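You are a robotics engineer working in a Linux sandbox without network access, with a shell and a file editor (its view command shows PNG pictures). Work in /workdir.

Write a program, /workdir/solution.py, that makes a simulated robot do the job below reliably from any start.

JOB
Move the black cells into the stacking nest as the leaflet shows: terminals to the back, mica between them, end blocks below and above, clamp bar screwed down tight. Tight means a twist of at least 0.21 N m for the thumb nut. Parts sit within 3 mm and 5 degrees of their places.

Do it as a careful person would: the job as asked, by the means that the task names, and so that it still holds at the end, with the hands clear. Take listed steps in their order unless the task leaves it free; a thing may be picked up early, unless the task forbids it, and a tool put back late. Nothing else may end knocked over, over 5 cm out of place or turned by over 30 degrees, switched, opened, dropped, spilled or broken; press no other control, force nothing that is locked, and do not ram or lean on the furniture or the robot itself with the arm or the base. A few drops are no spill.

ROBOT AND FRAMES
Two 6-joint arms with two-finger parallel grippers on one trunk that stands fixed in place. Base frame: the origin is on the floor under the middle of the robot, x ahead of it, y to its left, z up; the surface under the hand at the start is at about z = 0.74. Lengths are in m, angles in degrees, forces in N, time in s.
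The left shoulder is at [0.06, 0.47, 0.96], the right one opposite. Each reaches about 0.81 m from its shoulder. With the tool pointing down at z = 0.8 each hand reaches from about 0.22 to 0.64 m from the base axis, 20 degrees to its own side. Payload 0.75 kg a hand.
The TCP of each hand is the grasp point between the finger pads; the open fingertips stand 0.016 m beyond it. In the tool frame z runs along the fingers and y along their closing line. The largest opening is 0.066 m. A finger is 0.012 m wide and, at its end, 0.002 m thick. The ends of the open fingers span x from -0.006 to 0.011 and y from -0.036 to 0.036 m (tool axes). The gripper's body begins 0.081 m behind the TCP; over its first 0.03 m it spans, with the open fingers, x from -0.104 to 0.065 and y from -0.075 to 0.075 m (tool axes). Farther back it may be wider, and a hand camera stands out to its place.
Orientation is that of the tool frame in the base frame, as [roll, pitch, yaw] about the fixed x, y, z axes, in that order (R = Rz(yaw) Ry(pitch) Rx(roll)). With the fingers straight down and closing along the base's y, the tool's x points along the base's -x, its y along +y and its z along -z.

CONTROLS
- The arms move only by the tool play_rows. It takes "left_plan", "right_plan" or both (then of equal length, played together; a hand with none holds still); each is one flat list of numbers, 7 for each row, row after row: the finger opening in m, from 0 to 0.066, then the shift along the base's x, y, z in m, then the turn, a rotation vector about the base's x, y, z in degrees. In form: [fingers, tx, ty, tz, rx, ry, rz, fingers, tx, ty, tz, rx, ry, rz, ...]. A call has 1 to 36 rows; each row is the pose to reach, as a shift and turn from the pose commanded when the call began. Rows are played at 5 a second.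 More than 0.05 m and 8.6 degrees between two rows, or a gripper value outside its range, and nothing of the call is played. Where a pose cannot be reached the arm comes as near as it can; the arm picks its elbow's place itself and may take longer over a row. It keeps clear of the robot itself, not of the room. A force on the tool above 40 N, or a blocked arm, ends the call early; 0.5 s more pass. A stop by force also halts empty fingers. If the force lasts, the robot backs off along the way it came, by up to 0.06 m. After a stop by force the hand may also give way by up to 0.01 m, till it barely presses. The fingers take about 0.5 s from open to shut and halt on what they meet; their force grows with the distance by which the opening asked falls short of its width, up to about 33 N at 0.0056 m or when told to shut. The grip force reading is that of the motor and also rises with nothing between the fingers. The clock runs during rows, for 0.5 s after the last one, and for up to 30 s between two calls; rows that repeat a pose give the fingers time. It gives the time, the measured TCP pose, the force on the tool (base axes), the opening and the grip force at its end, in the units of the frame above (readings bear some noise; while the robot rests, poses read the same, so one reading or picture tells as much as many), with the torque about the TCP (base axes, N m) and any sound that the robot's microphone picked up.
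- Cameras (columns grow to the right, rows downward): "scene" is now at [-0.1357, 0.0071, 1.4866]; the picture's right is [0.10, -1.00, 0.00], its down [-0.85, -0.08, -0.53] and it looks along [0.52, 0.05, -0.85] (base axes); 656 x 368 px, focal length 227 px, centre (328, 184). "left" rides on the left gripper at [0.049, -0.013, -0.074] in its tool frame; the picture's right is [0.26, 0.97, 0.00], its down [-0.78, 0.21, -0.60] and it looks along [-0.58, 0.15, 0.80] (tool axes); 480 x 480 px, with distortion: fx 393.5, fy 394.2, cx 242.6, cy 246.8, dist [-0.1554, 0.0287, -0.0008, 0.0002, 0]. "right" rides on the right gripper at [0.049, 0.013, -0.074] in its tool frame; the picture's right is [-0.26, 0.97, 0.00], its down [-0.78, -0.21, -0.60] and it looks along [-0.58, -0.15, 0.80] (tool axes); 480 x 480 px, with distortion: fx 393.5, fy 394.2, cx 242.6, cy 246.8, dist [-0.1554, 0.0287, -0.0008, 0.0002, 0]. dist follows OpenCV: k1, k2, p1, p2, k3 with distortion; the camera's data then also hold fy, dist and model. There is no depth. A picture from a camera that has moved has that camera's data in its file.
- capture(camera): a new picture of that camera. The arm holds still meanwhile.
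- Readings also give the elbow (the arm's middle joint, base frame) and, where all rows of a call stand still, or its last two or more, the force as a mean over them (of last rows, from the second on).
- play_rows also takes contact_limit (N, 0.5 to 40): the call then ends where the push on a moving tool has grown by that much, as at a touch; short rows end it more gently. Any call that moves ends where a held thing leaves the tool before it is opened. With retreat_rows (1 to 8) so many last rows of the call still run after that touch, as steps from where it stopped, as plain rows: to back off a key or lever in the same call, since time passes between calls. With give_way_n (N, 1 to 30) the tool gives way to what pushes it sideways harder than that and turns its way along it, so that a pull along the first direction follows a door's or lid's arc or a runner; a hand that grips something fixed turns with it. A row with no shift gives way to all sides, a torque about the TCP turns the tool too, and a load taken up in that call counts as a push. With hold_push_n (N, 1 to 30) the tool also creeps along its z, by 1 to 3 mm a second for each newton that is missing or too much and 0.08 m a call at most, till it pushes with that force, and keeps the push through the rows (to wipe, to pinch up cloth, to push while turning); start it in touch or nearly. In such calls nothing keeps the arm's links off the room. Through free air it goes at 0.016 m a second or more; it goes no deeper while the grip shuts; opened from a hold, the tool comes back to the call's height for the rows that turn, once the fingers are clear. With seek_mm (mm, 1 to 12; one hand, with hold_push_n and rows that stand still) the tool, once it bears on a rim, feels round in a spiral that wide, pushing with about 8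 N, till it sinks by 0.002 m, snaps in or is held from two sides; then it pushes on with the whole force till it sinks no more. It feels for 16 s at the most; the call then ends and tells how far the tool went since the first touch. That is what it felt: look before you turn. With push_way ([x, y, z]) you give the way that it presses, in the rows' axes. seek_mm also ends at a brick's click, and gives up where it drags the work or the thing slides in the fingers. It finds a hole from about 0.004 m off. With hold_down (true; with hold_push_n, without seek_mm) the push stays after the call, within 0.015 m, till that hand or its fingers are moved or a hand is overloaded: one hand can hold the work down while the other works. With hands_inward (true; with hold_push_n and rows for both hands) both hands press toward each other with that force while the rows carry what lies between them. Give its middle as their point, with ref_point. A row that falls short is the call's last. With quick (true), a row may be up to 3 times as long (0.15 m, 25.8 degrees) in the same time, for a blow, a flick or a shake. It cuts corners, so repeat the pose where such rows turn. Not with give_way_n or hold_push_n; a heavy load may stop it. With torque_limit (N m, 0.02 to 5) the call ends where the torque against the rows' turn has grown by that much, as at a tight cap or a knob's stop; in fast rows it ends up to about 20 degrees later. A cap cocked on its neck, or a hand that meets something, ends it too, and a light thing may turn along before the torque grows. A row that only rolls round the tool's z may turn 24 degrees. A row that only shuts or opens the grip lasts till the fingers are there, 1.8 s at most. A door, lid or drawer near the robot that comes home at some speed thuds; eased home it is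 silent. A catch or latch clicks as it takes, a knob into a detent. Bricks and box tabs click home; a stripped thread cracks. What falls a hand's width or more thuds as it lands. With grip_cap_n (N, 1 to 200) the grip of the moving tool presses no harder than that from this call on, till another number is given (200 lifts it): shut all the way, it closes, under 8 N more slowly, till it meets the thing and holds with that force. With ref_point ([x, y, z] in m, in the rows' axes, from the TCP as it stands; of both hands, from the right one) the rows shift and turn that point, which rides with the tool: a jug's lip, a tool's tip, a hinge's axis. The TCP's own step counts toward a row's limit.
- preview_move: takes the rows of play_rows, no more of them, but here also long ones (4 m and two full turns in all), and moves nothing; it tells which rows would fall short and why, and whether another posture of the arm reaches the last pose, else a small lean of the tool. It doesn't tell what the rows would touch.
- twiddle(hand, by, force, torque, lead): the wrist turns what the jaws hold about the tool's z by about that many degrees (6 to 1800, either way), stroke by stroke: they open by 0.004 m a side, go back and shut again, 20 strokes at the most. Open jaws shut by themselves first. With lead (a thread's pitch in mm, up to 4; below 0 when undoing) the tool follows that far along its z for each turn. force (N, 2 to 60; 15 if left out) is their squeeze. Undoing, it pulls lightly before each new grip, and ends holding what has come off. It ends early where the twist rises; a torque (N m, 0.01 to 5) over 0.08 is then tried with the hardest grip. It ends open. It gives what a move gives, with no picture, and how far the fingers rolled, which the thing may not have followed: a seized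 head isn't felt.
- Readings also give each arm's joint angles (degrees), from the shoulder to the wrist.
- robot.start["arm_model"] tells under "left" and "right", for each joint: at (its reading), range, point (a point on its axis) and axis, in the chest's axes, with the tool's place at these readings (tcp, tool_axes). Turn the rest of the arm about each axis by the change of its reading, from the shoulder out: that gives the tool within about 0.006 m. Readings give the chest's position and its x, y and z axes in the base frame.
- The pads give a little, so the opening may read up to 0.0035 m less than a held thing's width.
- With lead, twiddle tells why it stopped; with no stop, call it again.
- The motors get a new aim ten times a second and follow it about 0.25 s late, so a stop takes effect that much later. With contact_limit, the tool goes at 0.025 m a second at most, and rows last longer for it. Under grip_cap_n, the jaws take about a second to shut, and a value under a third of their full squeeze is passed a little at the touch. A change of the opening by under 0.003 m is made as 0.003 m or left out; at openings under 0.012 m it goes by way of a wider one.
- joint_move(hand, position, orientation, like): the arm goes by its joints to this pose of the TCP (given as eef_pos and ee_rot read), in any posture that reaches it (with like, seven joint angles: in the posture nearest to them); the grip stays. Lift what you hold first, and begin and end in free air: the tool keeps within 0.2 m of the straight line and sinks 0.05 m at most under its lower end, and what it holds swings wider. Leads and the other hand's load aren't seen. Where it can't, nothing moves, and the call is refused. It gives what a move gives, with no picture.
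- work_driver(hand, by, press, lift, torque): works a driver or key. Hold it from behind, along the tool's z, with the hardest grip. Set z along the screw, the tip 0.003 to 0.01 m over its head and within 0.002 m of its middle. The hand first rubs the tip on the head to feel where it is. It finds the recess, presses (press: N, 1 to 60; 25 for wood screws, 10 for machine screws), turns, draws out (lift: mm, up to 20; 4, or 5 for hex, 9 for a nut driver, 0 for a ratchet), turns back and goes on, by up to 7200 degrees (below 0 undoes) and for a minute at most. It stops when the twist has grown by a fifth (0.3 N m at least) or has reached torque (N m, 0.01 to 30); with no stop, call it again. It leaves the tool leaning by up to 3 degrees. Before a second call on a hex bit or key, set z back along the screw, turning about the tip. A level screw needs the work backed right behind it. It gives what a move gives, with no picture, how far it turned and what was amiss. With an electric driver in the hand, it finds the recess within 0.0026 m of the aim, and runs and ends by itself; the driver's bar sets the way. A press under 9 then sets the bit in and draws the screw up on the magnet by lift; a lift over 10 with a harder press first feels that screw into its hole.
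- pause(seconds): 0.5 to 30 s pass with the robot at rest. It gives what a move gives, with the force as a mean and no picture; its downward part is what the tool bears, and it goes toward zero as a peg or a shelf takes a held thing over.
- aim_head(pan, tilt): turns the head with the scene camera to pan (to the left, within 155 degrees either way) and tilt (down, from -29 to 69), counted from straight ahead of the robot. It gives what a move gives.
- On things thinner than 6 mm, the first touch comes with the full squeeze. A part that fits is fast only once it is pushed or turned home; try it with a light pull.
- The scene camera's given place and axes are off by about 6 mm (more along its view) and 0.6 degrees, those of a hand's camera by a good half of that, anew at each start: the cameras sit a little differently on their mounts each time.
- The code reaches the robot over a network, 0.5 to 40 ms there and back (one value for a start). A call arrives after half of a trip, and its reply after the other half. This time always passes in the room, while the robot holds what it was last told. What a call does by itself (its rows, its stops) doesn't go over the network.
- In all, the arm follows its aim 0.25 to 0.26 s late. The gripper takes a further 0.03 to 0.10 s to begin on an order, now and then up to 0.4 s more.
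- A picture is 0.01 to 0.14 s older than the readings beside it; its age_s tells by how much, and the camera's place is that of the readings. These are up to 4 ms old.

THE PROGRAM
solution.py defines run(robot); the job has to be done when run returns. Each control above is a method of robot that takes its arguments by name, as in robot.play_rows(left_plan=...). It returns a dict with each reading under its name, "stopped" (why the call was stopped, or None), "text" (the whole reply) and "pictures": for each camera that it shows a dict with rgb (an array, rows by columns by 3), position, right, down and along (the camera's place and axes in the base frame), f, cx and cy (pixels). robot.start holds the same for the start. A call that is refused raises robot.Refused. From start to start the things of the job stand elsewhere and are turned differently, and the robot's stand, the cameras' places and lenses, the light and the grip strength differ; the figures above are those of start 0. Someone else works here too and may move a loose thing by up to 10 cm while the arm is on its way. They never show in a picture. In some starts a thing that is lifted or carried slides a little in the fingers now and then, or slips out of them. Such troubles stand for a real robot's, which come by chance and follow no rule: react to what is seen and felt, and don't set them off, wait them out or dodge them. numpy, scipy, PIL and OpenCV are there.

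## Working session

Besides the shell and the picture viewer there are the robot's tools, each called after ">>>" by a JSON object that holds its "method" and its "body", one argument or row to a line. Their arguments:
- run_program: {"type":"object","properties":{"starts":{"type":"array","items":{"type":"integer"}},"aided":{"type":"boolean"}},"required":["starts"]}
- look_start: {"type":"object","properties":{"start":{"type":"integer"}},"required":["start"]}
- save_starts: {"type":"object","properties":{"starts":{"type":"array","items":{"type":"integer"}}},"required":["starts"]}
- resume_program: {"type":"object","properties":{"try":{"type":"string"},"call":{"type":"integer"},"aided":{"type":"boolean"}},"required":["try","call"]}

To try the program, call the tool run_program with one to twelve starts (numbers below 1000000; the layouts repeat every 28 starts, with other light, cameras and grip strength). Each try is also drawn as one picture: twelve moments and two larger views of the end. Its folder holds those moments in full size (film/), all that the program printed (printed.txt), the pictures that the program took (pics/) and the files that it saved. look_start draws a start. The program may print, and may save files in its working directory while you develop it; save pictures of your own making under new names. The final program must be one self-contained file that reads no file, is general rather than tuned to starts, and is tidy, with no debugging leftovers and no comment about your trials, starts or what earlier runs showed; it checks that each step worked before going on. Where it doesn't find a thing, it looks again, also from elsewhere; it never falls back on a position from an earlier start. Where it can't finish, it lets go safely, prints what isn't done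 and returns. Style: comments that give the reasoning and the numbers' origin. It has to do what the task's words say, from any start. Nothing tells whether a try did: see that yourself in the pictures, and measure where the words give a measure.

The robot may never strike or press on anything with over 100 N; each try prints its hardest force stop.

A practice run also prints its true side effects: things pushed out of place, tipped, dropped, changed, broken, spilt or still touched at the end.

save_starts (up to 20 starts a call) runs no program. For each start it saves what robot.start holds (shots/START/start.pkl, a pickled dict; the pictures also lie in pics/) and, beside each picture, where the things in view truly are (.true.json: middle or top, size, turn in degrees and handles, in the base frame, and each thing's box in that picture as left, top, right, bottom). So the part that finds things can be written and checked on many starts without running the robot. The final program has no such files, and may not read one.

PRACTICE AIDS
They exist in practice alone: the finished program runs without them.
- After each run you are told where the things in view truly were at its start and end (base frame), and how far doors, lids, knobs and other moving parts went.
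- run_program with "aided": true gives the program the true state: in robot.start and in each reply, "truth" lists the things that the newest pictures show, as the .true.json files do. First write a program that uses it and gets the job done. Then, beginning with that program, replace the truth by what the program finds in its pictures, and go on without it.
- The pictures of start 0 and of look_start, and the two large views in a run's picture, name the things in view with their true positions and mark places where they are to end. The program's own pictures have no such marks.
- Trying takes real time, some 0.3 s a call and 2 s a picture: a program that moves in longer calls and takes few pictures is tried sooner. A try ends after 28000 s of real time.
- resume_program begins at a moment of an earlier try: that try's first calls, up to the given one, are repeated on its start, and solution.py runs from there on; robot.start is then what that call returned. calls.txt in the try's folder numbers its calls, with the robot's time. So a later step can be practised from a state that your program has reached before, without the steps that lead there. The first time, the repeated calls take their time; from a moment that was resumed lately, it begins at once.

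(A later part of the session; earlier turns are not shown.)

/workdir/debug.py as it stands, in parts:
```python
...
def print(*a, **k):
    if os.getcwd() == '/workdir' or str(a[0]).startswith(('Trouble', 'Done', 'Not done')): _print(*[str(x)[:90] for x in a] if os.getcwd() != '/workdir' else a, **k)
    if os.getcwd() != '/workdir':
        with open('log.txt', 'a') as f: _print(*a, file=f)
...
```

>>> {"method": "run_program", "body": {
  "starts": [236,237,238,239,240,241,242,243,244,248,250,253]
}}

```text
start 236: the program ran to its end; ended at 1705 s after 829 calls; force stops 0; side effects: none; picture: runs/054_start236/film.png
truly, at the start (base frame, m): end block middle [0.34, -0.06, 0.756], turned -90.0 degrees; black cell middle [0.385, 0.357, 0.763], turned -90.0 degrees; mica strip middle [0.333, -0.235, 0.751], turned -89.0 degrees; black cell middle [0.471, 0.357, 0.763], turned 90.0 degrees; mica strip middle [0.425, -0.06, 0.751], turned -91.0 degrees; black cell middle [0.565, 0.357, 0.763], turned -90.0 degrees; mica strip middle [0.418, -0.243, 0.751], turned -90.0 degrees; black cell middle [0.385, 0.53, 0.763], turned -90.0 degrees; mica strip middle [0.549, -0.06, 0.751], turned -95.0 degrees; black cell middle [0.475, 0.53, 0.763], turned -90.0 degrees; mica strip middle [0.502, -0.228, 0.751], turned -91.0 degrees; black cell middle [0.561, 0.53, 0.763], turned 90.0 degrees; end block middle [0.632, -0.091, 0.754], turned -90.0 degrees; clamp bar middle [0.335, 0.142, 0.746], turned -91.0 degrees; thumb nut middle [0.599, 0.113, 0.749], turned 3.0 degrees; thumb nut middle [0.589, 0.171, 0.749], turned 5.0 degrees
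truly, at the end (base frame, m): end block middle [0.48, 0.151, 0.768], turned -90.0 degrees; black cell middle [0.482, 0.15, 0.798], turned -90.0 degrees; mica strip middle [0.481, 0.149, 0.84], turned -90.0 degrees; black cell middle [0.482, 0.15, 0.831], turned -90.0 degrees; mica strip middle [0.481, 0.149, 0.789], turned -90.0 degrees; black cell middle [0.482, 0.15, 0.848], turned -90.0 degrees; mica strip middle [0.48, 0.151, 0.806], turned 90.0 degrees; black cell middle [0.481, 0.15, 0.781], turned -90.0 degrees; mica strip middle [0.481, 0.149, 0.823], turned 90.0 degrees; black cell middle [0.482, 0.15, 0.814], turned -90.0 degrees; mica strip middle [0.481, 0.149, 0.857], turned 90.0 degrees; black cell middle [0.481, 0.151, 0.865], turned -90.0 degrees; end block middle [0.481, 0.15, 0.878], turned -90.0 degrees; clamp bar middle [0.481, 0.15, 0.891], turned -90.0 degrees; thumb nut middle [0.48, 0.053, 0.906], turned -110.0 degrees; thumb nut middle [0.48, 0.247, 0.906], turned 71.0 degrees
Done: the stack is built and clamped.

start 237: the program ran to its end; ended at 3405 s after 1295 calls; force stops 0; side effects: none; picture: runs/054_start237/film.png
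truly, at the start (base frame, m): end block middle [0.294, -0.105, 0.756], turned -90.0 degrees; black cell middle [0.335, 0.307, 0.763], turned -90.0 degrees; mica strip middle [0.297, -0.287, 0.751], turned -96.0 degrees; black cell middle [0.421, 0.307, 0.763], turned 90.0 degrees; mica strip middle [0.376, -0.102, 0.751], turned -91.0 degrees; black cell middle [0.515, 0.307, 0.763], turned -90.0 degrees; mica strip middle [0.375, -0.285, 0.751], turned -90.0 degrees; black cell middle [0.335, 0.48, 0.763], turned -90.0 degrees; mica strip middle [0.481, -0.106, 0.751], turned -91.0 degrees; black cell middle [0.425, 0.48, 0.763], turned -90.0 degrees; mica strip middle [0.467, -0.317, 0.75], turned -91.0 degrees; black cell middle [0.511, 0.48, 0.763], turned 90.0 degrees; end block middle [0.595, -0.108, 0.752], turned -85.0 degrees; clamp bar middle [0.323, 0.1, 0.746], turned -90.0 degrees; thumb nut middle [0.261, 0.139, 0.749], turned -12.0 degrees; thumb nut middle [0.27, 0.042, 0.749], turned -98.0 degrees
truly, at the end (base frame, m): end block middle [0.43, 0.1, 0.768], turned 90.0 degrees; black cell middle [0.432, 0.099, 0.814], turned -90.0 degrees; mica strip middle [0.429, 0.1, 0.806], turned 90.0 degrees; black cell middle [0.433, 0.1, 0.831], turned -90.0 degrees; mica strip middle [0.43, 0.101, 0.789], turned -90.0 degrees; black cell middle [0.432, 0.101, 0.848], turned -90.0 degrees; mica strip middle [0.431, 0.099, 0.84], turned -90.0 degrees; black cell middle [0.432, 0.1, 0.781], turned -90.0 degrees; mica strip middle [0.43, 0.099, 0.857], turned -90.0 degrees; black cell middle [0.431, 0.101, 0.798], turned -90.0 degrees; mica strip middle [0.43, 0.1, 0.823], turned -90.0 degrees; black cell middle [0.432, 0.101, 0.865], turned -90.0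 degrees; end block middle [0.43, 0.099, 0.878], turned -90.0 degrees; clamp bar middle [0.31, 0.101, 0.752], turned -90.0 degrees; thumb nut middle [0.261, 0.139, 0.749], turned -12.0 degrees; thumb nut middle [0.27, 0.042, 0.749], turned -98.0 degrees
Trouble: the left arm was stopped on its way: stopped in row 7 (left hand): the held thing left the tool; the commanded pose is now the measured one
Trouble: no bar is to be found
Trouble: no bar is to be found
Trouble: no bar is to be found
Trouble: no bar is to be found
Trouble: no bar is to be found
Trouble: no bar is to be found
Trouble: no bar is to be found
Trouble: no bar is to be found
Trouble: no bar is to be found
Trouble: no bar is to be found
Trouble: no bar is to be found
Trouble: no bar is to be found
Trouble: no bar is to be found
Trouble: no bar is to be found
Trouble: no bar is to be found
Trouble: no bar is to be found
Trouble: no bar is to be found
Trouble: no bar is to be found
Trouble: no bar is to be found
Trouble: no bar is to be found
Trouble: no bar is to be found
Trouble: no bar is to be found
Trouble: no bar is to be found
Trouble: no bar is to be found
Not done: the nuts aren't both tight. A bar isn't in place. A nut isn't in place.

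start 238: the program ran to its end; ended at 1673 s after 678 calls; force stops 0; side effects: none; picture: runs/054_start238/film.png
truly, at the start (base frame, m): end block middle [0.403, -0.211, 0.756], turned -88.0 degrees; black cell middle [0.435, 0.207, 0.763], turned -90.0 degrees; mica strip middle [0.379, -0.39, 0.751], turned -88.0 degrees; black cell middle [0.521, 0.207, 0.763], turned 90.0 degrees; mica strip middle [0.487, -0.217, 0.751], turned -93.0 degrees; black cell middle [0.615, 0.207, 0.763], turned -90.0 degrees; mica strip middle [0.475, -0.385, 0.751], turned -90.0 degrees; black cell middle [0.435, 0.38, 0.763], turned -90.0 degrees; mica strip middle [0.56, -0.21, 0.751], turned -90.0 degrees; black cell middle [0.525, 0.38, 0.763], turned -90.0 degrees; mica strip middle [0.573, -0.382, 0.751], turned -91.0 degrees; black cell middle [0.611, 0.38, 0.763], turned 90.0 degrees; end block middle [0.654, -0.239, 0.756], turned -93.0 degrees; clamp bar middle [0.408, 0.005, 0.746], turned -90.0 degrees; thumb nut middle [0.351, -0.004, 0.749], turned 89.0 degrees; thumb nut middle [0.353, 0.155, 0.749], turned -20.0 degrees
truly, at the end (base frame, m): end block middle [0.531, 0.0, 0.768], turned -90.0 degrees; black cell middle [0.532, 0.0, 0.781], turned -90.0 degrees; mica strip middle [0.53, 0.0, 0.789], turned -90.0 degrees; black cell middle [0.531, 0.0, 0.865], turned -90.0 degrees; mica strip middle [0.53, 0.0, 0.84], turned -90.0 degrees; black cell middle [0.532, 0.0, 0.831], turned -90.0 degrees; black cell middle [0.533, 0.001, 0.798], turned -90.0 degrees; mica strip middle [0.531, 0.0, 0.823], turned -90.0 degrees; black cell middle [0.531, 0.0, 0.814], turned -90.0 degrees; mica strip middle [0.53, 0.0, 0.857],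 turned -90.0 degrees; black cell middle [0.532, 0.0, 0.848], turned -90.0 degrees; end block middle [0.529, -0.001, 0.878], turned -90.0 degrees; clamp bar middle [0.531, -0.001, 0.891], turned -90.0 degrees; thumb nut middle [0.53, -0.097, 0.906], turned 63.0 degrees; thumb nut middle [0.53, 0.097, 0.906], turned 72.0 degrees; blue cell middle [0.445, -0.71, 0.797], turned 90.0 degrees
Done: the stack is built and clamped.

start 239: the program ran to its end; ended at 1666 s after 749 calls; force stops 0; side effects: none; picture: runs/054_start239/film.png
truly, at the start (base frame, m): end block middle [0.323, -0.166, 0.756], turned -92.0 degrees; black cell middle [0.385, 0.257, 0.763], turned -90.0 degrees; mica strip middle [0.328, -0.339, 0.751], turned -90.0 degrees; black cell middle [0.471, 0.257, 0.763], turned 90.0 degrees; mica strip middle [0.427, -0.163, 0.751], turned -86.0 degrees; black cell middle [0.565, 0.257, 0.763], turned -90.0 degrees; mica strip middle [0.425, -0.335, 0.751], turned -89.0 degrees; black cell middle [0.385, 0.43, 0.763], turned -90.0 degrees; mica strip middle [0.51, -0.16, 0.751], turned -90.0 degrees; black cell middle [0.475, 0.43, 0.763], turned -90.0 degrees; mica strip middle [0.532, -0.366, 0.75], turned -89.0 degrees; black cell middle [0.561, 0.43, 0.763], turned 90.0 degrees; end block middle [0.666, -0.15, 0.746], turned -79.0 degrees; clamp bar middle [0.372, 0.043, 0.746], turned -84.0 degrees; thumb nut middle [0.59, 0.023, 0.749], turned -107.0 degrees; thumb nut middle [0.302, -0.009, 0.749], turned 176.0 degrees
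truly, at the end (base frame, m): end block middle [0.48, 0.05, 0.768], turned 90.0 degrees; black cell middle [0.481, 0.05, 0.814], turned -90.0 degrees; mica strip middle [0.479, 0.051, 0.806], turned -90.0 degrees; black cell middle [0.482, 0.051, 0.865], turned -90.0 degrees; mica strip middle [0.48, 0.05, 0.823], turned 90.0 degrees; black cell middle [0.481, 0.051, 0.781], turned -90.0 degrees; mica strip middle [0.479, 0.05, 0.857], turned 90.0 degrees; black cell middle [0.482, 0.05, 0.798], turned -90.0 degrees; black cell middle [0.482, 0.05, 0.831], turned -90.0 degrees; mica strip middle [0.479, 0.051, 0.789], turned -90.0 degrees; black cell middle [0.481, 0.05, 0.848], turned -90.0 degrees; end block middle [0.48, 0.05, 0.878], turned -90.0 degrees; clamp bar middle [0.479, 0.051, 0.891], turned -90.0 degrees; thumb nut middle [0.48, -0.047, 0.906], turned -172.0 degrees; thumb nut middle [0.48, 0.147, 0.906], turned 147.0 degrees; blue cell middle [0.395, -0.66, 0.797], turned 90.0 degrees
Done: the stack is built and clamped.

start 240: the program ran to its end; ended at 1568 s after 700 calls; force stops 0; side effects: none; picture: runs/054_start240/film.png
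truly, at the start (base frame, m): end block middle [0.29, -0.11, 0.756], turned -90.0 degrees; black cell middle [0.335, 0.307, 0.763], turned -90.0 degrees; mica strip middle [0.269, -0.285, 0.751], turned -88.0 degrees; black cell middle [0.421, 0.307, 0.763], turned 90.0 degrees; mica strip middle [0.375, -0.11, 0.751], turned -91.0 degrees; black cell middle [0.515, 0.307, 0.763], turned -90.0 degrees; mica strip middle [0.38, -0.29, 0.751], turned -94.0 degrees; black cell middle [0.335, 0.48, 0.763], turned -90.0 degrees; mica strip middle [0.46, -0.11, 0.751], turned -90.0 degrees; black cell middle [0.425, 0.48, 0.763], turned -90.0 degrees; mica strip middle [0.48, -0.279, 0.751], turned -91.0 degrees; black cell middle [0.511, 0.48, 0.763], turned 90.0 degrees; end block middle [0.544, -0.092, 0.756], turned -86.0 degrees; clamp bar middle [0.33, 0.092, 0.746], turned -90.0 degrees; thumb nut middle [0.272, 0.151, 0.749], turned 33.0 degrees; thumb nut middle [0.28, 0.069, 0.749], turned -123.0 degrees
truly, at the end (base frame, m): end block middle [0.43, 0.101, 0.768], turned -90.0 degrees; black cell middle [0.432, 0.1, 0.781], turned -90.0 degrees; mica strip middle [0.43, 0.099, 0.857], turned -90.0 degrees; black cell middle [0.432, 0.1, 0.831], turned -90.0 degrees; mica strip middle [0.431, 0.1, 0.789], turned -90.0 degrees; black cell middle [0.432, 0.101, 0.848], turned -90.0 degrees; mica strip middle [0.431, 0.099, 0.823], turned 90.0 degrees; black cell middle [0.433, 0.1, 0.798], turned -90.0 degrees; mica strip middle [0.431, 0.099, 0.84], turned -90.0 degrees; black cell middle [0.432, 0.099, 0.814], turned -90.0 degrees; mica strip middle [0.429, 0.099, 0.806], turned -90.0 degrees; black cell middle [0.432, 0.1, 0.865], turned -90.0 degrees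; end block middle [0.43, 0.099, 0.878], turned -90.0 degrees; clamp bar middle [0.431, 0.099, 0.891], turned -90.0 degrees; thumb nut middle [0.43, 0.197, 0.906], turned -32.0 degrees; thumb nut middle [0.43, 0.003, 0.906], turned -150.0 degrees
Trouble: stopped while lifting the mica: stopped in row 6 (left hand): the held thing left the tool; the commanded pose is now the measured one
Done: the stack is built and clamped.

start 241: the program ran to its end; ended at 1840 s after 789 calls; force stops 1, the hardest at 40 N; side effects: none; picture: runs/054_start241/film.png
truly, at the start (base frame, m): end block middle [0.376, -0.217, 0.756], turned -80.0 degrees; black cell middle [0.435, 0.207, 0.763], turned -90.0 degrees; mica strip middle [0.39, -0.385, 0.751], turned -89.0 degrees; black cell middle [0.521, 0.207, 0.763], turned 90.0 degrees; mica strip middle [0.478, -0.211, 0.751], turned -85.0 degrees; black cell middle [0.615, 0.207, 0.763], turned -90.0 degrees; mica strip middle [0.476, -0.389, 0.751], turned -90.0 degrees; black cell middle [0.435, 0.38, 0.763], turned -90.0 degrees; mica strip middle [0.56, -0.21, 0.751], turned -90.0 degrees; black cell middle [0.525, 0.38, 0.763], turned -90.0 degrees; mica strip middle [0.567, -0.379, 0.751], turned -88.0 degrees; black cell middle [0.611, 0.38, 0.763], turned 90.0 degrees; end block middle [0.637, -0.208, 0.756], turned -93.0 degrees; clamp bar middle [0.4, -0.006, 0.746], turned -86.0 degrees; thumb nut middle [0.64, -0.076, 0.749], turned 153.0 degrees; thumb nut middle [0.355, 0.178, 0.749], turned 72.0 degrees
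truly, at the end (base frame, m): end block middle [0.529, 0.0, 0.768], turned -90.0 degrees; black cell middle [0.532, 0.001, 0.798], turned -90.0 degrees; black cell middle [0.532, 0.001, 0.865], turned -90.0 degrees; mica strip middle [0.53, -0.001, 0.806], turned -90.0 degrees; black cell middle [0.532, 0.0, 0.781], turned -90.0 degrees; mica strip middle [0.53, 0.0, 0.857], turned 90.0 degrees; black cell middle [0.531, -0.001, 0.814], turned -90.0 degrees; mica strip middle [0.529, -0.001, 0.823], turned -90.0 degrees; black cell middle [0.532, 0.001, 0.831], turned -90.0 degrees; mica strip middle [0.53, -0.001, 0.789], turned 90.0 degrees; black cell middle [0.532, 0.001, 0.848], turned -90.0 degrees; end block middle [0.529, -0.001, 0.878], turned -90.0 degrees; clamp bar middle [0.53, 0.001, 0.891], turned 90.0 degrees; thumb nut middle [0.53, -0.097, 0.906], turned -34.0 degrees; thumb nut middle [0.53, 0.097, 0.906], turned 173.0 degrees; blue cell middle [0.445, -0.71, 0.797], turned 90.0 degrees
Trouble: the left arm was stopped on its way: stopped in row 5 (left hand): the force on the tool passed its limit at 40 N (the readings are from after the stop); the commanded pose is now the measured one
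Done: the stack is built and clamped.

start 242: the program ran to its end; ended at 1600 s after 701 calls; force stops 0; side effects: none; picture: runs/054_start242/film.png
truly, at the start (base frame, m): end block middle [0.353, -0.154, 0.756], turned -90.0 degrees; black cell middle [0.385, 0.257, 0.763], turned -90.0 degrees; mica strip middle [0.355, -0.333, 0.751], turned -88.0 degrees; black cell middle [0.471, 0.257, 0.763], turned 90.0 degrees; mica strip middle [0.425, -0.16, 0.751], turned -91.0 degrees; black cell middle [0.565, 0.257, 0.763], turned -90.0 degrees; mica strip middle [0.425, -0.335, 0.751], turned -89.0 degrees; black cell middle [0.385, 0.43, 0.763], turned -90.0 degrees; mica strip middle [0.51, -0.16, 0.751], turned -90.0 degrees; black cell middle [0.475, 0.43, 0.763], turned -90.0 degrees; mica strip middle [0.505, -0.339, 0.751], turned -86.0 degrees; black cell middle [0.561, 0.43, 0.763], turned 90.0 degrees; end block middle [0.624, -0.156, 0.756], turned -72.0 degrees; clamp bar middle [0.378, 0.048, 0.746], turned -89.0 degrees; thumb nut middle [0.314, 0.139, 0.749], turned -160.0 degrees; thumb nut middle [0.327, -0.004, 0.749], turned -1.0 degrees
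truly, at the end (base frame, m): end block middle [0.48, 0.05, 0.768], turned -90.0 degrees; black cell middle [0.483, 0.05, 0.814], turned -90.0 degrees; black cell middle [0.482, 0.05, 0.865], turned -90.0 degrees; mica strip middle [0.479, 0.051, 0.789], turned 90.0 degrees; black cell middle [0.482, 0.051, 0.831], turned -90.0 degrees; mica strip middle [0.48, 0.051, 0.806], turned 90.0 degrees; black cell middle [0.483, 0.051, 0.781], turned -90.0 degrees; black cell middle [0.482, 0.051, 0.798], turned -90.0 degrees; black cell middle [0.481, 0.051, 0.848], turned -90.0 degrees; end block middle [0.48, 0.05, 0.878], turned -90.0 degrees; clamp bar middle [0.48, 0.049, 0.891], turned -91.0 degrees; thumb nut middle [0.48, 0.147, 0.906], turned 169.0 degrees; thumb nut middle [0.48, -0.047, 0.906], turned -28.0 degrees; blue cell middle [0.395, -0.66, 0.797], turned 90.0 degrees; blue cell middle [0.395, -0.745, 0.797], turned -90.0 degrees; blue cell middle [0.535, -0.66, 0.797], turned -90.0 degrees
Done: the stack is built and clamped.

start 243: the program ran to its end; ended at 1602 s after 741 calls; force stops 0; side effects: none; picture: runs/054_start243/film.png
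truly, at the start (base frame, m): end block middle [0.298, -0.109, 0.756], turned -83.0 degrees; black cell middle [0.335, 0.307, 0.763], turned -90.0 degrees; mica strip middle [0.261, -0.318, 0.75], turned -91.0 degrees; black cell middle [0.421, 0.307, 0.763], turned 90.0 degrees; mica strip middle [0.375, -0.11, 0.751], turned -91.0 degrees; black cell middle [0.515, 0.307, 0.763], turned -90.0 degrees; mica strip middle [0.365, -0.286, 0.751], turned -92.0 degrees; black cell middle [0.335, 0.48, 0.763], turned -90.0 degrees; mica strip middle [0.46, -0.11, 0.751], turned -90.0 degrees; black cell middle [0.425, 0.48, 0.763], turned -90.0 degrees; mica strip middle [0.469, -0.288, 0.751], turned -85.0 degrees; black cell middle [0.511, 0.48, 0.763], turned 90.0 degrees; end block middle [0.557, -0.139, 0.756], turned -94.0 degrees; clamp bar middle [0.323, 0.1, 0.746], turned -90.0 degrees; thumb nut middle [0.27, 0.055, 0.749], turned 33.0 degrees; thumb nut middle [0.559, 0.137, 0.749], turned 38.0 degrees
truly, at the end (base frame, m): end block middle [0.431, 0.1, 0.768], turned 90.0 degrees; black cell middle [0.433, 0.101, 0.781], turned -90.0 degrees; mica strip middle [0.429, 0.101, 0.857], turned -90.0 degrees; black cell middle [0.431, 0.101, 0.848], turned -90.0 degrees; mica strip middle [0.43, 0.101, 0.789], turned -90.0 degrees; black cell middle [0.432, 0.101, 0.831], turned -90.0 degrees; mica strip middle [0.43, 0.1, 0.823], turned 90.0 degrees; black cell middle [0.431, 0.1, 0.814], turned -90.0 degrees; mica strip middle [0.429, 0.101, 0.806], turned -90.0 degrees; black cell middle [0.431, 0.101, 0.798], turned -90.0 degrees; mica strip middle [0.431, 0.099, 0.84], turned -90.0 degrees; black cell middle [0.431, 0.101, 0.865], turned -90.0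 degrees; end block middle [0.43, 0.1, 0.878], turned -91.0 degrees; clamp bar middle [0.431, 0.099, 0.891], turned -90.0 degrees; thumb nut middle [0.43, 0.197, 0.906], turned 1.0 degrees; thumb nut middle [0.43, 0.003, 0.906], turned -109.0 degrees
Done: the stack is built and clamped.

start 244: the program ran to its end; ended at 1681 s after 788 calls; force stops 0; side effects: none; picture: runs/054_start244/film.png
truly, at the start (base frame, m): end block middle [0.284, -0.11, 0.756], turned -97.0 degrees; black cell middle [0.335, 0.307, 0.763], turned -90.0 degrees; mica strip middle [0.278, -0.279, 0.751], turned -89.0 degrees; black cell middle [0.421, 0.307, 0.763], turned 90.0 degrees; mica strip middle [0.37, -0.11, 0.751], turned -88.0 degrees; black cell middle [0.515, 0.307, 0.763], turned -90.0 degrees; mica strip middle [0.367, -0.283, 0.751], turned -83.0 degrees; black cell middle [0.335, 0.48, 0.763], turned -90.0 degrees; mica strip middle [0.475, -0.11, 0.751], turned -92.0 degrees; black cell middle [0.425, 0.48, 0.763], turned -90.0 degrees; mica strip middle [0.488, -0.283, 0.751], turned -82.0 degrees; black cell middle [0.511, 0.48, 0.763], turned 90.0 degrees; end block middle [0.576, -0.099, 0.756], turned -67.0 degrees; clamp bar middle [0.316, 0.103, 0.746], turned -95.0 degrees; thumb nut middle [0.261, 0.098, 0.749], turned -8.0 degrees; thumb nut middle [0.572, 0.134, 0.749], turned 39.0 degrees
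truly, at the end (base frame, m): end block middle [0.43, 0.101, 0.768], turned -90.0 degrees; black cell middle [0.433, 0.099, 0.781], turned -90.0 degrees; mica strip middle [0.431, 0.099, 0.823], turned -90.0 degrees; black cell middle [0.431, 0.101, 0.848], turned -90.0 degrees; mica strip middle [0.429, 0.1, 0.789], turned -90.0 degrees; black cell middle [0.432, 0.1, 0.831], turned -90.0 degrees; mica strip middle [0.431, 0.1, 0.84], turned -90.0 degrees; black cell middle [0.431, 0.101, 0.814], turned -90.0 degrees; mica strip middle [0.431, 0.1, 0.806], turned 90.0 degrees; black cell middle [0.432, 0.101, 0.798], turned -90.0 degrees; mica strip middle [0.43, 0.099, 0.857], turned -90.0 degrees; black cell middle [0.431, 0.101, 0.865], turned -90.0 degrees; end block middle [0.429, 0.101, 0.878], turned -90.0 degrees; clamp bar middle [0.429, 0.101, 0.891], turned 90.0 degrees; thumb nut middle [0.43, 0.197, 0.906], turned -78.0 degrees; thumb nut middle [0.43, 0.003, 0.906], turned 142.0 degrees
Trouble: stopped while lifting the cell: stopped in row 6 (left hand): the held thing left the tool; the commanded pose is now the measured one
Done: the stack is built and clamped.

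start 248: the program ran to its end; ended at 1802 s after 753 calls; force stops 0; side effects: none; picture: runs/054_start248/film.png
truly, at the start (base frame, m): end block middle [0.363, -0.142, 0.754], turned -92.0 degrees; black cell middle [0.435, 0.207, 0.763], turned -90.0 degrees; mica strip middle [0.386, -0.325, 0.751], turned -90.0 degrees; black cell middle [0.521, 0.207, 0.763], turned 90.0 degrees; mica strip middle [0.472, -0.212, 0.751], turned -91.0 degrees; black cell middle [0.615, 0.207, 0.763], turned -90.0 degrees; mica strip middle [0.472, -0.382, 0.751], turned -90.0 degrees; black cell middle [0.435, 0.38, 0.763], turned -90.0 degrees; mica strip middle [0.579, -0.216, 0.751], turned -92.0 degrees; black cell middle [0.525, 0.38, 0.763], turned -90.0 degrees; mica strip middle [0.552, -0.382, 0.751], turned -87.0 degrees; black cell middle [0.611, 0.38, 0.763], turned 90.0 degrees; end block middle [0.654, -0.207, 0.756], turned -91.0 degrees; clamp bar middle [0.423, 0.0, 0.746], turned -90.0 degrees; thumb nut middle [0.352, 0.12, 0.749], turned -173.0 degrees; thumb nut middle [0.359, 0.029, 0.749], turned -36.0 degrees
truly, at the end (base frame, m): end block middle [0.53, -0.001, 0.768], turned 90.0 degrees; black cell middle [0.533, 0.0, 0.798], turned -90.0 degrees; mica strip middle [0.53, 0.0, 0.789], turned -90.0 degrees; black cell middle [0.532, 0.001, 0.865], turned -90.0 degrees; mica strip middle [0.53, 0.0, 0.806], turned -90.0 degrees; black cell middle [0.532, -0.001, 0.831], turned -90.0 degrees; mica strip middle [0.531, 0.0, 0.84], turned 90.0 degrees; black cell middle [0.531, 0.0, 0.781], turned -90.0 degrees; mica strip middle [0.531, 0.0, 0.857], turned -90.0 degrees; black cell middle [0.531, 0.001, 0.814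], turned -90.0 degrees; mica strip middle [0.531, 0.0, 0.823], turned -90.0 degrees; black cell middle [0.531, 0.0, 0.848], turned -90.0 degrees; end block middle [0.53, 0.0, 0.878], turned 90.0 degrees; clamp bar middle [0.531, 0.001, 0.891], turned -90.0 degrees; thumb nut middle [0.53, -0.097, 0.906], turned -179.0 degrees; thumb nut middle [0.53, 0.097, 0.906], turned -50.0 degrees
Done: the stack is built and clamped.

start 250: the program ran to its end; ended at 2003 s after 871 calls; force stops 0; side effects: none; picture: runs/054_start250/film.png
truly, at the start (base frame, m): end block middle [0.4, -0.118, 0.756], turned -76.0 degrees; black cell middle [0.435, 0.307, 0.763], turned -90.0 degrees; mica strip middle [0.362, -0.289, 0.751], turned -87.0 degrees; black cell middle [0.521, 0.307, 0.763], turned 90.0 degrees; mica strip middle [0.475, -0.11, 0.751], turned -91.0 degrees; black cell middle [0.615, 0.307, 0.763], turned -90.0 degrees; mica strip middle [0.475, -0.285, 0.751], turned -89.0 degrees; black cell middle [0.435, 0.48, 0.763], turned -90.0 degrees; mica strip middle [0.561, -0.105, 0.751], turned -94.0 degrees; black cell middle [0.525, 0.48, 0.763], turned -90.0 degrees; mica strip middle [0.568, -0.283, 0.751], turned -80.0 degrees; black cell middle [0.611, 0.48, 0.763], turned 90.0 degrees; end block middle [0.643, -0.104, 0.756], turned -94.0 degrees; clamp bar middle [0.416, 0.09, 0.746], turned -87.0 degrees; thumb nut middle [0.355, 0.176, 0.749], turned -144.0 degrees; thumb nut middle [0.649, 0.123, 0.749], turned -93.0 degrees
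truly, at the end (base frame, m): end block middle [0.53, 0.101, 0.768], turned -90.0 degrees; black cell middle [0.531, 0.101, 0.781], turned -90.0 degrees; mica strip middle [0.531, 0.1, 0.857], turned -90.0 degrees; black cell middle [0.531, 0.1, 0.865], turned -90.0 degrees; mica strip middle [0.531, 0.099, 0.806], turned -90.0 degrees; black cell middle [0.532, 0.1, 0.814], turned -90.0 degrees; black cell middle [0.531, 0.1, 0.798], turned -90.0 degrees; mica strip middle [0.531, 0.101, 0.84], turned 90.0 degrees; black cell middle [0.532, 0.1, 0.831], turned -90.0 degrees; mica strip middle [0.53, 0.1, 0.789], turned -90.0 degrees; black cell middle [0.532, 0.1, 0.848], turned -90.0 degrees; end block middle [0.529, 0.1, 0.878], turned -90.0 degrees; clamp bar middle [0.531, 0.099, 0.891], turned -90.0 degrees; thumb nut middle [0.53, 0.197, 0.906], turned 2.0 degrees; thumb nut middle [0.53, 0.003, 0.906], turned -124.0 degrees; blue cell middle [0.445, -0.61, 0.797], turned 90.0 degrees
Trouble: the left arm was stopped on its way: stopped in row 5 (left hand): the held thing left the tool; the commanded pose is now the measured one
Trouble: the fingers didn't get the mica
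Trouble: the right arm was stopped on its way: stopped in row 12 (right hand): the held thing left the tool; the commanded pose is now the measured one
Trouble: the left arm was stopped on its way: stopped in row 17 (left hand): the held thing left the tool; the commanded pose is now the measured one
Done: the stack is built and clamped.

start 253: the program ran to its end; ended at 1973 s after 853 calls; force stops 3, the hardest at 49 N; side effects: none; picture: runs/054_start253/film.png
truly, at the start (base frame, m): end block middle [0.377, -0.215, 0.756], turned -94.0 degrees; black cell middle [0.435, 0.207, 0.763], turned -90.0 degrees; mica strip middle [0.382, -0.388, 0.751], turned -87.0 degrees; black cell middle [0.521, 0.207, 0.763], turned 90.0 degrees; mica strip middle [0.478, -0.215, 0.751], turned -92.0 degrees; black cell middle [0.615, 0.207, 0.763], turned -90.0 degrees; mica strip middle [0.465, -0.385, 0.751], turned -98.0 degrees; black cell middle [0.435, 0.38, 0.763], turned -90.0 degrees; mica strip middle [0.559, -0.217, 0.751], turned -88.0 degrees; black cell middle [0.525, 0.38, 0.763], turned -90.0 degrees; mica strip middle [0.593, -0.387, 0.751], turned -98.0 degrees; black cell middle [0.611, 0.38, 0.763], turned 90.0 degrees; end block middle [0.637, -0.216, 0.756], turned -90.0 degrees; clamp bar middle [0.423, 0.0, 0.746], turned -90.0 degrees; thumb nut middle [0.367, -0.039, 0.749], turned 15.0 degrees; thumb nut middle [0.355, 0.158, 0.749], turned 130.0 degrees
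truly, at the end (base frame, m): end block middle [0.53, 0.0, 0.768], turned -90.0 degrees; black cell middle [0.532, -0.001, 0.781], turned -90.0 degrees; black cell middle [0.532, 0.0, 0.848], turned -90.0 degrees; black cell middle [0.532, 0.0, 0.831], turned -90.0 degrees; mica strip middle [0.53, 0.0, 0.806], turned -90.0 degrees; black cell middle [0.532, 0.0, 0.798], turned -90.0 degrees; mica strip middle [0.53, -0.001, 0.857], turned -90.0 degrees; black cell middle [0.532, 0.001, 0.814], turned -90.0 degrees; mica strip middle [0.53, 0.0, 0.823], turned 90.0 degrees; black cell middle [0.532, 0.001, 0.865], turned -90.0 degrees; end block middle [0.53, -0.001, 0.878], turned -90.0 degrees; clamp bar middle [0.529, -0.001, 0.891], turned -90.0 degrees; thumb nut middle [0.53, -0.097, 0.906], turned -15.0 degrees; thumb nut middle [0.53, 0.097, 0.906], turned -118.0 degrees; blue cell middle [0.445, -0.71, 0.797], turned 90.0 degrees; blue cell middle [0.445, -0.795, 0.797], turned -90.0 degrees
Trouble: the right arm was stopped on its way: stopped in row 5 (right hand): the force on the tool passed its limit at 41 N (the readings are from after the stop); the commanded pose is now the measured one
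Trouble: no free way for the right arm
Trouble: no free way for the right arm
Trouble: no free way for the right arm
Trouble: no free way for the right arm
Done: the stack is built and clamped.
```

```bash
cd /workdir && for s in 253 241 237; do echo $s $(grep -n joint_move runs/054_start$s/calls.txt | cut -d: -f2 | awk '{print $1"@"$2}' | tr '\n' ' '); done; cat > near.py <<'EOF'
import sys,glob,os
from mont import mont
run,call,before,after=sys.argv[1],int(sys.argv[2]),int(sys.argv[3]),int(sys.argv[4])
caps=[int(l.split()[0]) for l in open(f'runs/{run}/calls.txt') if l.split()[3]=='capture']
pics=[p for p in sorted(glob.glob(f'runs/{run}/pics/*.png'),key=lambda p:int(os.path.basename(p).split('_')[0])) if '/000_' not in p]
k=sum(c<call for c in caps); print(len(caps),len(pics),file=sys.stderr); print(list(zip(caps,map(os.path.basename,pics)))[k-before:k+after],file=sys.stderr)
print(' '.join(pics[k-before:k+after]))
EOF
cat mont.py
```

```text
253 1@0.8 2@1.6 86@232.1 632@1474.0 641@1490.0 651@1503.4 810@1899.4
241 1@0.8 2@1.6 229@628.0 614@1396.5 749@1767.9
237 1@0.8 2@1.6 416@847.7
import sys,cv2,numpy as np,os
def mont(files,out,cols=3,scale=1.0,rot=False):
    ims=[]
    for f in files:
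        im=cv2.imread(f) if isinstance(f,str) else f.copy()
        if rot: im=np.ascontiguousarray(im[::-1,::-1])
        if scale!=1: im=cv2.resize(im,None,fx=scale,fy=scale,interpolation=cv2.INTER_CUBIC if scale>1 else cv2.INTER_AREA)
        if isinstance(f,str): cv2.putText(im,os.path.basename(f)[:-4],(5,20),0,0.6,(0,0,255),2)
        ims.append(im)
    H=max(i.shape[0] for i in ims);W=max(i.shape[1] for i in ims)
    ims=[cv2.copyMakeBorder(i,0,H-i.shape[0],0,W-i.shape[1],0) for i in ims]
    while len(ims)%cols: ims.append(np.zeros_like(ims[0]))
    cv2.imwrite(out,np.vstack([np.hstack(ims[i:i+cols]) for i in range(0,len(ims),cols)]))
if __name__=='__main__':
    out,cols,scale,rot=sys.argv[1],int(sys.argv[2]),float(sys.argv[3]),int(sys.argv[4])
    mont(sys.argv[5:],out,cols,scale,rot)
```

```bash
cd /workdir && python3 mont.py tmp/m2.png 4 0.6 1 $(python3 near.py 054_start253 86 4 8) $(python3 near.py 054_start241 229 2 2); sed -n 78,112p runs/054_start253/calls.txt | tr '\n' ';'; echo; sed -n 622,660p runs/054_start253/calls.txt | tr '\n' ';'; echo;  sed -n 220,236p runs/054_start241/calls.txt | tr '\n' ';'; python3 mont.py tmp/m3.png 3 0.7 0 $(python3 near.py 054_start237 416 2 7)
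```

```text
78 222.4 s play_rows;79 222.4 s capture;80 224.6 s play_rows;81 225.5 s play_rows;82 227.2 s play_rows;83 229.0 s play_rows;84 229.0 s capture;85 231.4 s play_rows;86 232.1 s joint_move;87 234.1 s play_rows;88 234.1 s capture;89 239.5 s play_rows;90 239.5 s capture;91 244.3 s play_rows;92 244.3 s capture;93 249.1 s play_rows;94 249.1 s capture;95 253.8 s play_rows;96 253.8 s capture;97 261.4 s play_rows;98 266.3 s play_rows;99 266.3 s capture;100 267.9 s play_rows;101 267.9 s capture;102 269.7 s play_rows;103 271.1 s play_rows;104 272.2 s play_rows;105 272.2 s capture;106 273.9 s play_rows;107 278.1 s play_rows;108 278.1 s capture;109 281.0 s play_rows;110 281.0 s capture;111 284.8 s play_rows;112 284.9 s capture;
622 1433.7 s play_rows;623 1442.4 s play_rows;624 1443.3 s play_rows;625 1450.0 s play_rows;626 1451.4 s play_rows;627 1459.7 s play_rows;628 1460.8 s play_rows;629 1467.5 s play_rows;630 1468.9 s play_rows;631 1473.2 s play_rows;632 1474.0 s joint_move;633 1476.4 s play_rows;634 1477.7 s play_rows;635 1482.3 s play_rows;636 1482.3 s capture;637 1483.9 s play_rows;638 1484.8 s play_rows;639 1486.2 s play_rows;640 1488.6 s play_rows;641 1490.0 s joint_move;642 1491.1 s play_rows;643 1492.5 s play_rows;644 1496.2 s play_rows;645 1496.2 s capture;646 1497.7 s play_rows;647 1498.8 s play_rows;648 1499.9 s play_rows;649 1501.3 s play_rows;650 1502.7 s play_rows;651 1503.4 s joint_move;652 1504.6 s play_rows;653 1505.9 s play_rows;654 1508.0 s play_rows;655 1508.0 s capture;656 1509.7 s play_rows;657 1510.6 s play_rows;658 1511.5 s play_rows;659 1512.9 s play_rows;660 1515.2 s play_rows;
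220 611.6 s capture;221 613.4 s play_rows;222 614.3 s play_rows;223 615.3 s play_rows;224 616.8 s play_rows;225 618.6 s play_rows;226 618.6 s capture;227 625.8 s play_rows;228 627.2 s play_rows;229 628.0 s joint_move;230 630.0 s play_rows;231 630.0 s capture;232 639.7 s play_rows;233 639.8 s capture;234 643.1 s play_rows;235 644.1 s play_rows;236 645.0 s play_rows;198 198
[(71, '090_right.png'), (75, '095_right.png'), (79, '099_right.png'), (84, '105_right.png'), (88, '109_right.png'), (90, '111_right.png'), (92, '114_right.png'), (94, '116_right.png'), (96, '118_right.png'), (99, '122_right.png'), (101, '124_right.png'), (105, '128_right.png')]
186 186
[(220, '254_left.png'), (226, '260_left.png'), (231, '266_left.png'), (233, '268_left.png')]
488 488
[(409, '456_left.png'), (414, '461_left.png'), (420, '468_scene.png'), (422, '470_left.png'), (424, '472_left.png'), (427, '475_right.png'), (429, '477_scene.png'), (431, '479_left.png'), (434, '482_right.png')]
```

View /workdir/tmp/m2.png

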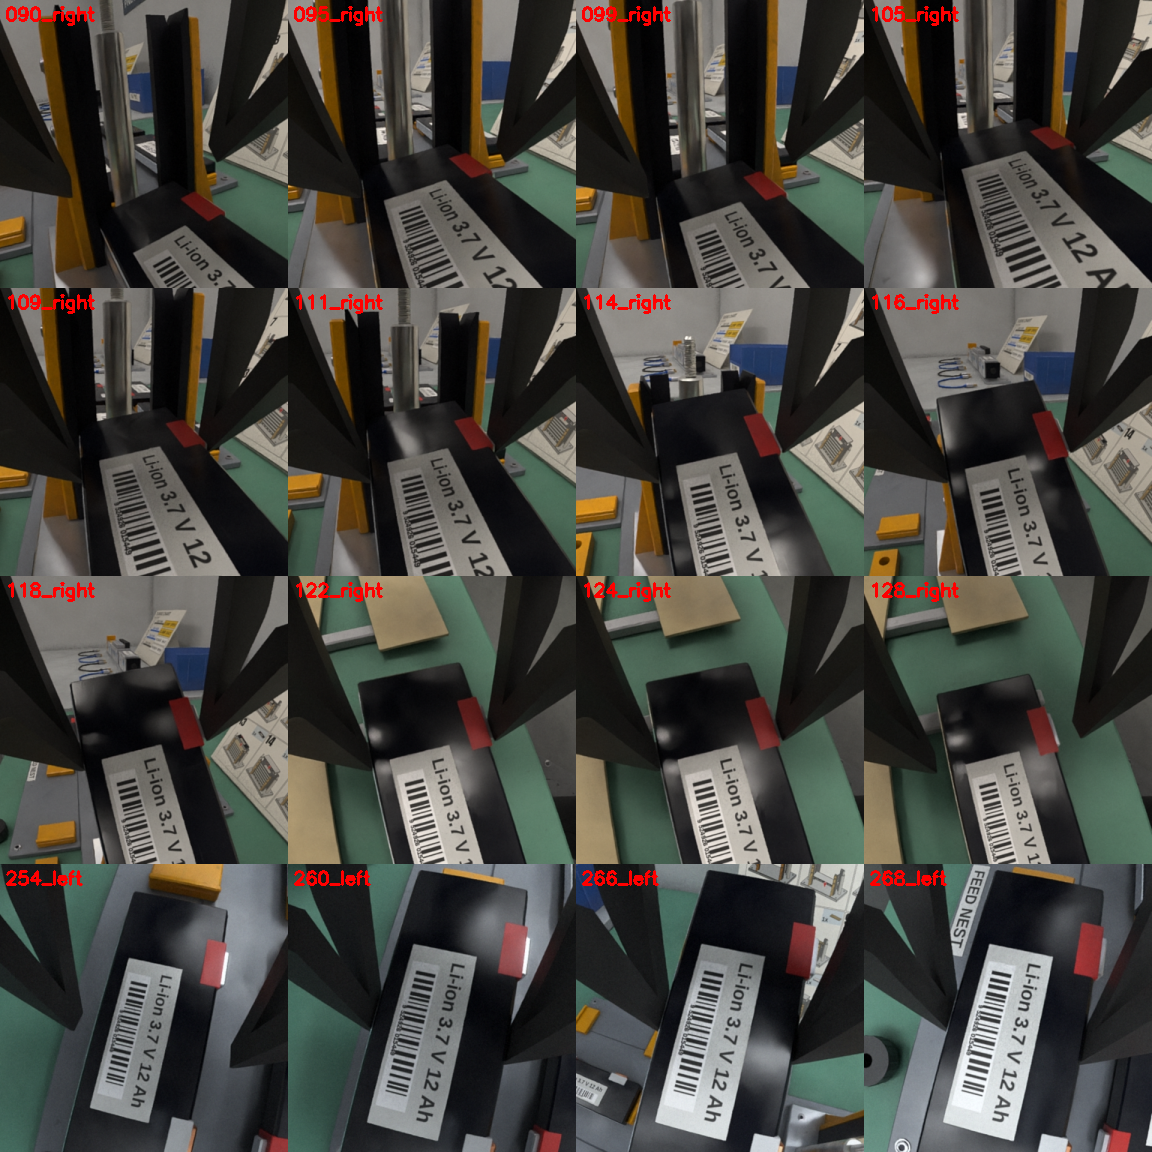

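View /workdir/tmp/m3.png

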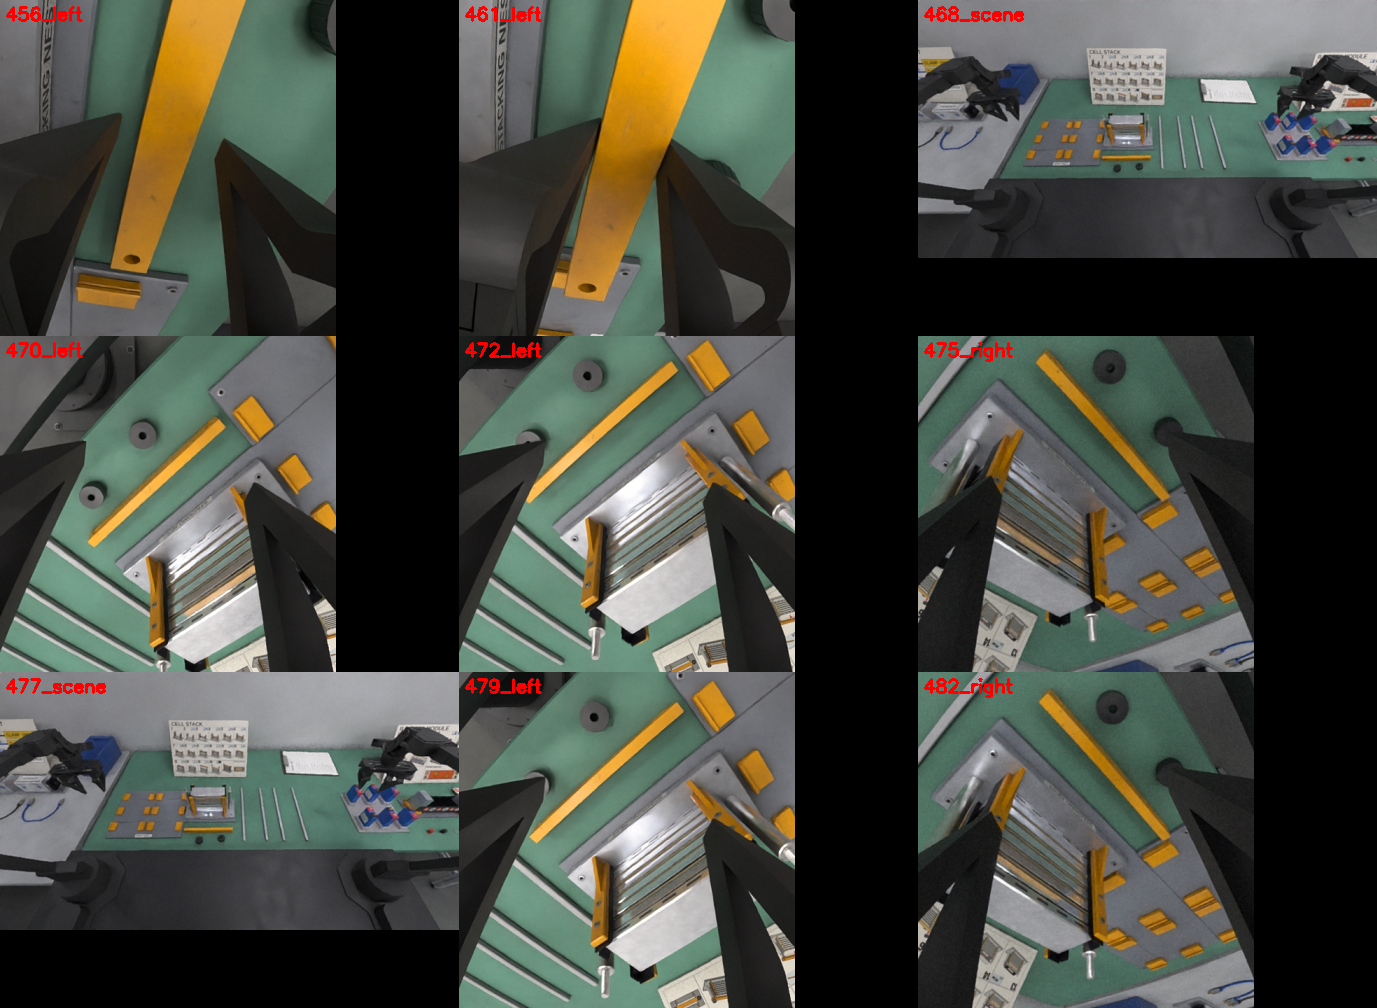

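```bash
cd /workdir && python3 mont.py tmp/m2.png 4 0.6 1 $(python3 near.py 054_start253 72 12 0); sed -n 44,78p runs/054_start253/calls.txt | tr '\n' ';'; echo; grep -n "SIZE = " -A3 src/c_shapes.py; grep -n "SOLIDS" -A14 src/c_shapes.py | head -50; grep -n "^GUIDE\|^NEST\|^POCKETS\|^STUD" src/c_shapes.py; grep -n "^TIP" src/*.py
```

```text
44 147.9 s play_rows;45 152.3 s play_rows;46 152.3 s capture;47 159.6 s play_rows;48 159.6 s capture;49 161.7 s play_rows;50 163.2 s play_rows;51 165.0 s play_rows;52 165.0 s capture;53 170.8 s play_rows;54 170.8 s capture;55 172.6 s play_rows;56 173.5 s play_rows;57 174.4 s play_rows;58 174.4 s capture;59 177.2 s play_rows;60 178.5 s play_rows;61 178.5 s capture;62 181.1 s play_rows;63 183.2 s play_rows;64 185.0 s play_rows;65 185.0 s capture;66 188.2 s play_rows;67 193.3 s play_rows;68 193.4 s capture;69 205.0 s play_rows;70 212.6 s play_rows;71 212.6 s capture;72 216.9 s play_rows;73 217.9 s play_rows;74 218.8 s play_rows;75 218.8 s capture;76 220.5 s play_rows;77 221.5 s play_rows;78 222.4 s play_rows;
14:SIZE = {kind: np.array(size) * MM for kind, size in {
15-    "block": (52, 148, 12), "cell": (52, 148, 14), "mica": (52, 148, 3), "bar": (24, 220, 12),
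16-    "nut": (30, 30, 18)}.items()}
17-STACK = ["block"] + ["cell", "mica"] * 5 + ["cell", "block"]
42:SOLIDS = {
43-    "cell": [box((-26, 26), (-74, 74), (-7, 7), "black"), box((-18.4, 8.3), (-35.3, 35.3), (6, 7.1), "white"),
44-             box((17, 27), (30, 54), (-7, 7.1), "red"), box((17, 27), (-54, -30), (-7, 7.1), "white"),
45-             box((-26.2, -25), (-72, 72), (-5.5, 5.5), "grey")],
46-    "mica": [box((-26, 26), (-74, 74), (-1.5, 1.5), "tan")],
47-    "block": [box((-26, 26), (-74, 74), (-6, 6), "metal")],
48-    "bar": [box((-12, 12), (-110, 110), (-6, 6), "orange")]
49-           + [cylinder(0, y, 4.6, (5, 6.05), "bore", sides=12) for y in (-96.9, 96.9)],
50-    "nut": [cylinder(0, 0, 15, (-4.5, 9), "black"), cylinder(0, 0, 8.5, (-9, -4.5), "black")],
51-}
52-
53-
54-def finger_solids(opening):
55-    """The fingers in the tool's frame. They taper to their ends; farther up they only hide the view."""
56-    end = [(x, y, 15.7) for x in (-1, 9) for y in (0, 1.5)]
9:NEST_FLOOR = 22 * MM
10:GUIDE_Y, GUIDE_TOP = 63.4 * MM, 151 * MM    # where the corner guides begin, and their height
11:STUD_Y, STUD_TOP = 97 * MM, 171 * MM
13:POCKETS = [(x, y) for y in (207, 380) for x in (-97, -7, 83)]
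src/d_reach.py:148:TIP = np.array([4, 0, 15.7]) * MM       # between the fingers' ends, in the tool's frame
198 198
[(34, '044_right.png'), (37, '048_right.png'), (42, '054_right.png'), (46, '060_left.png'), (48, '063_left.png'), (52, '067_left.png'), (54, '070_left.png'), (58, '074_left.png'), (61, '077_left.png'), (65, '082_left.png'), (68, '086_left.png'), (71, '090_right.png')]
```

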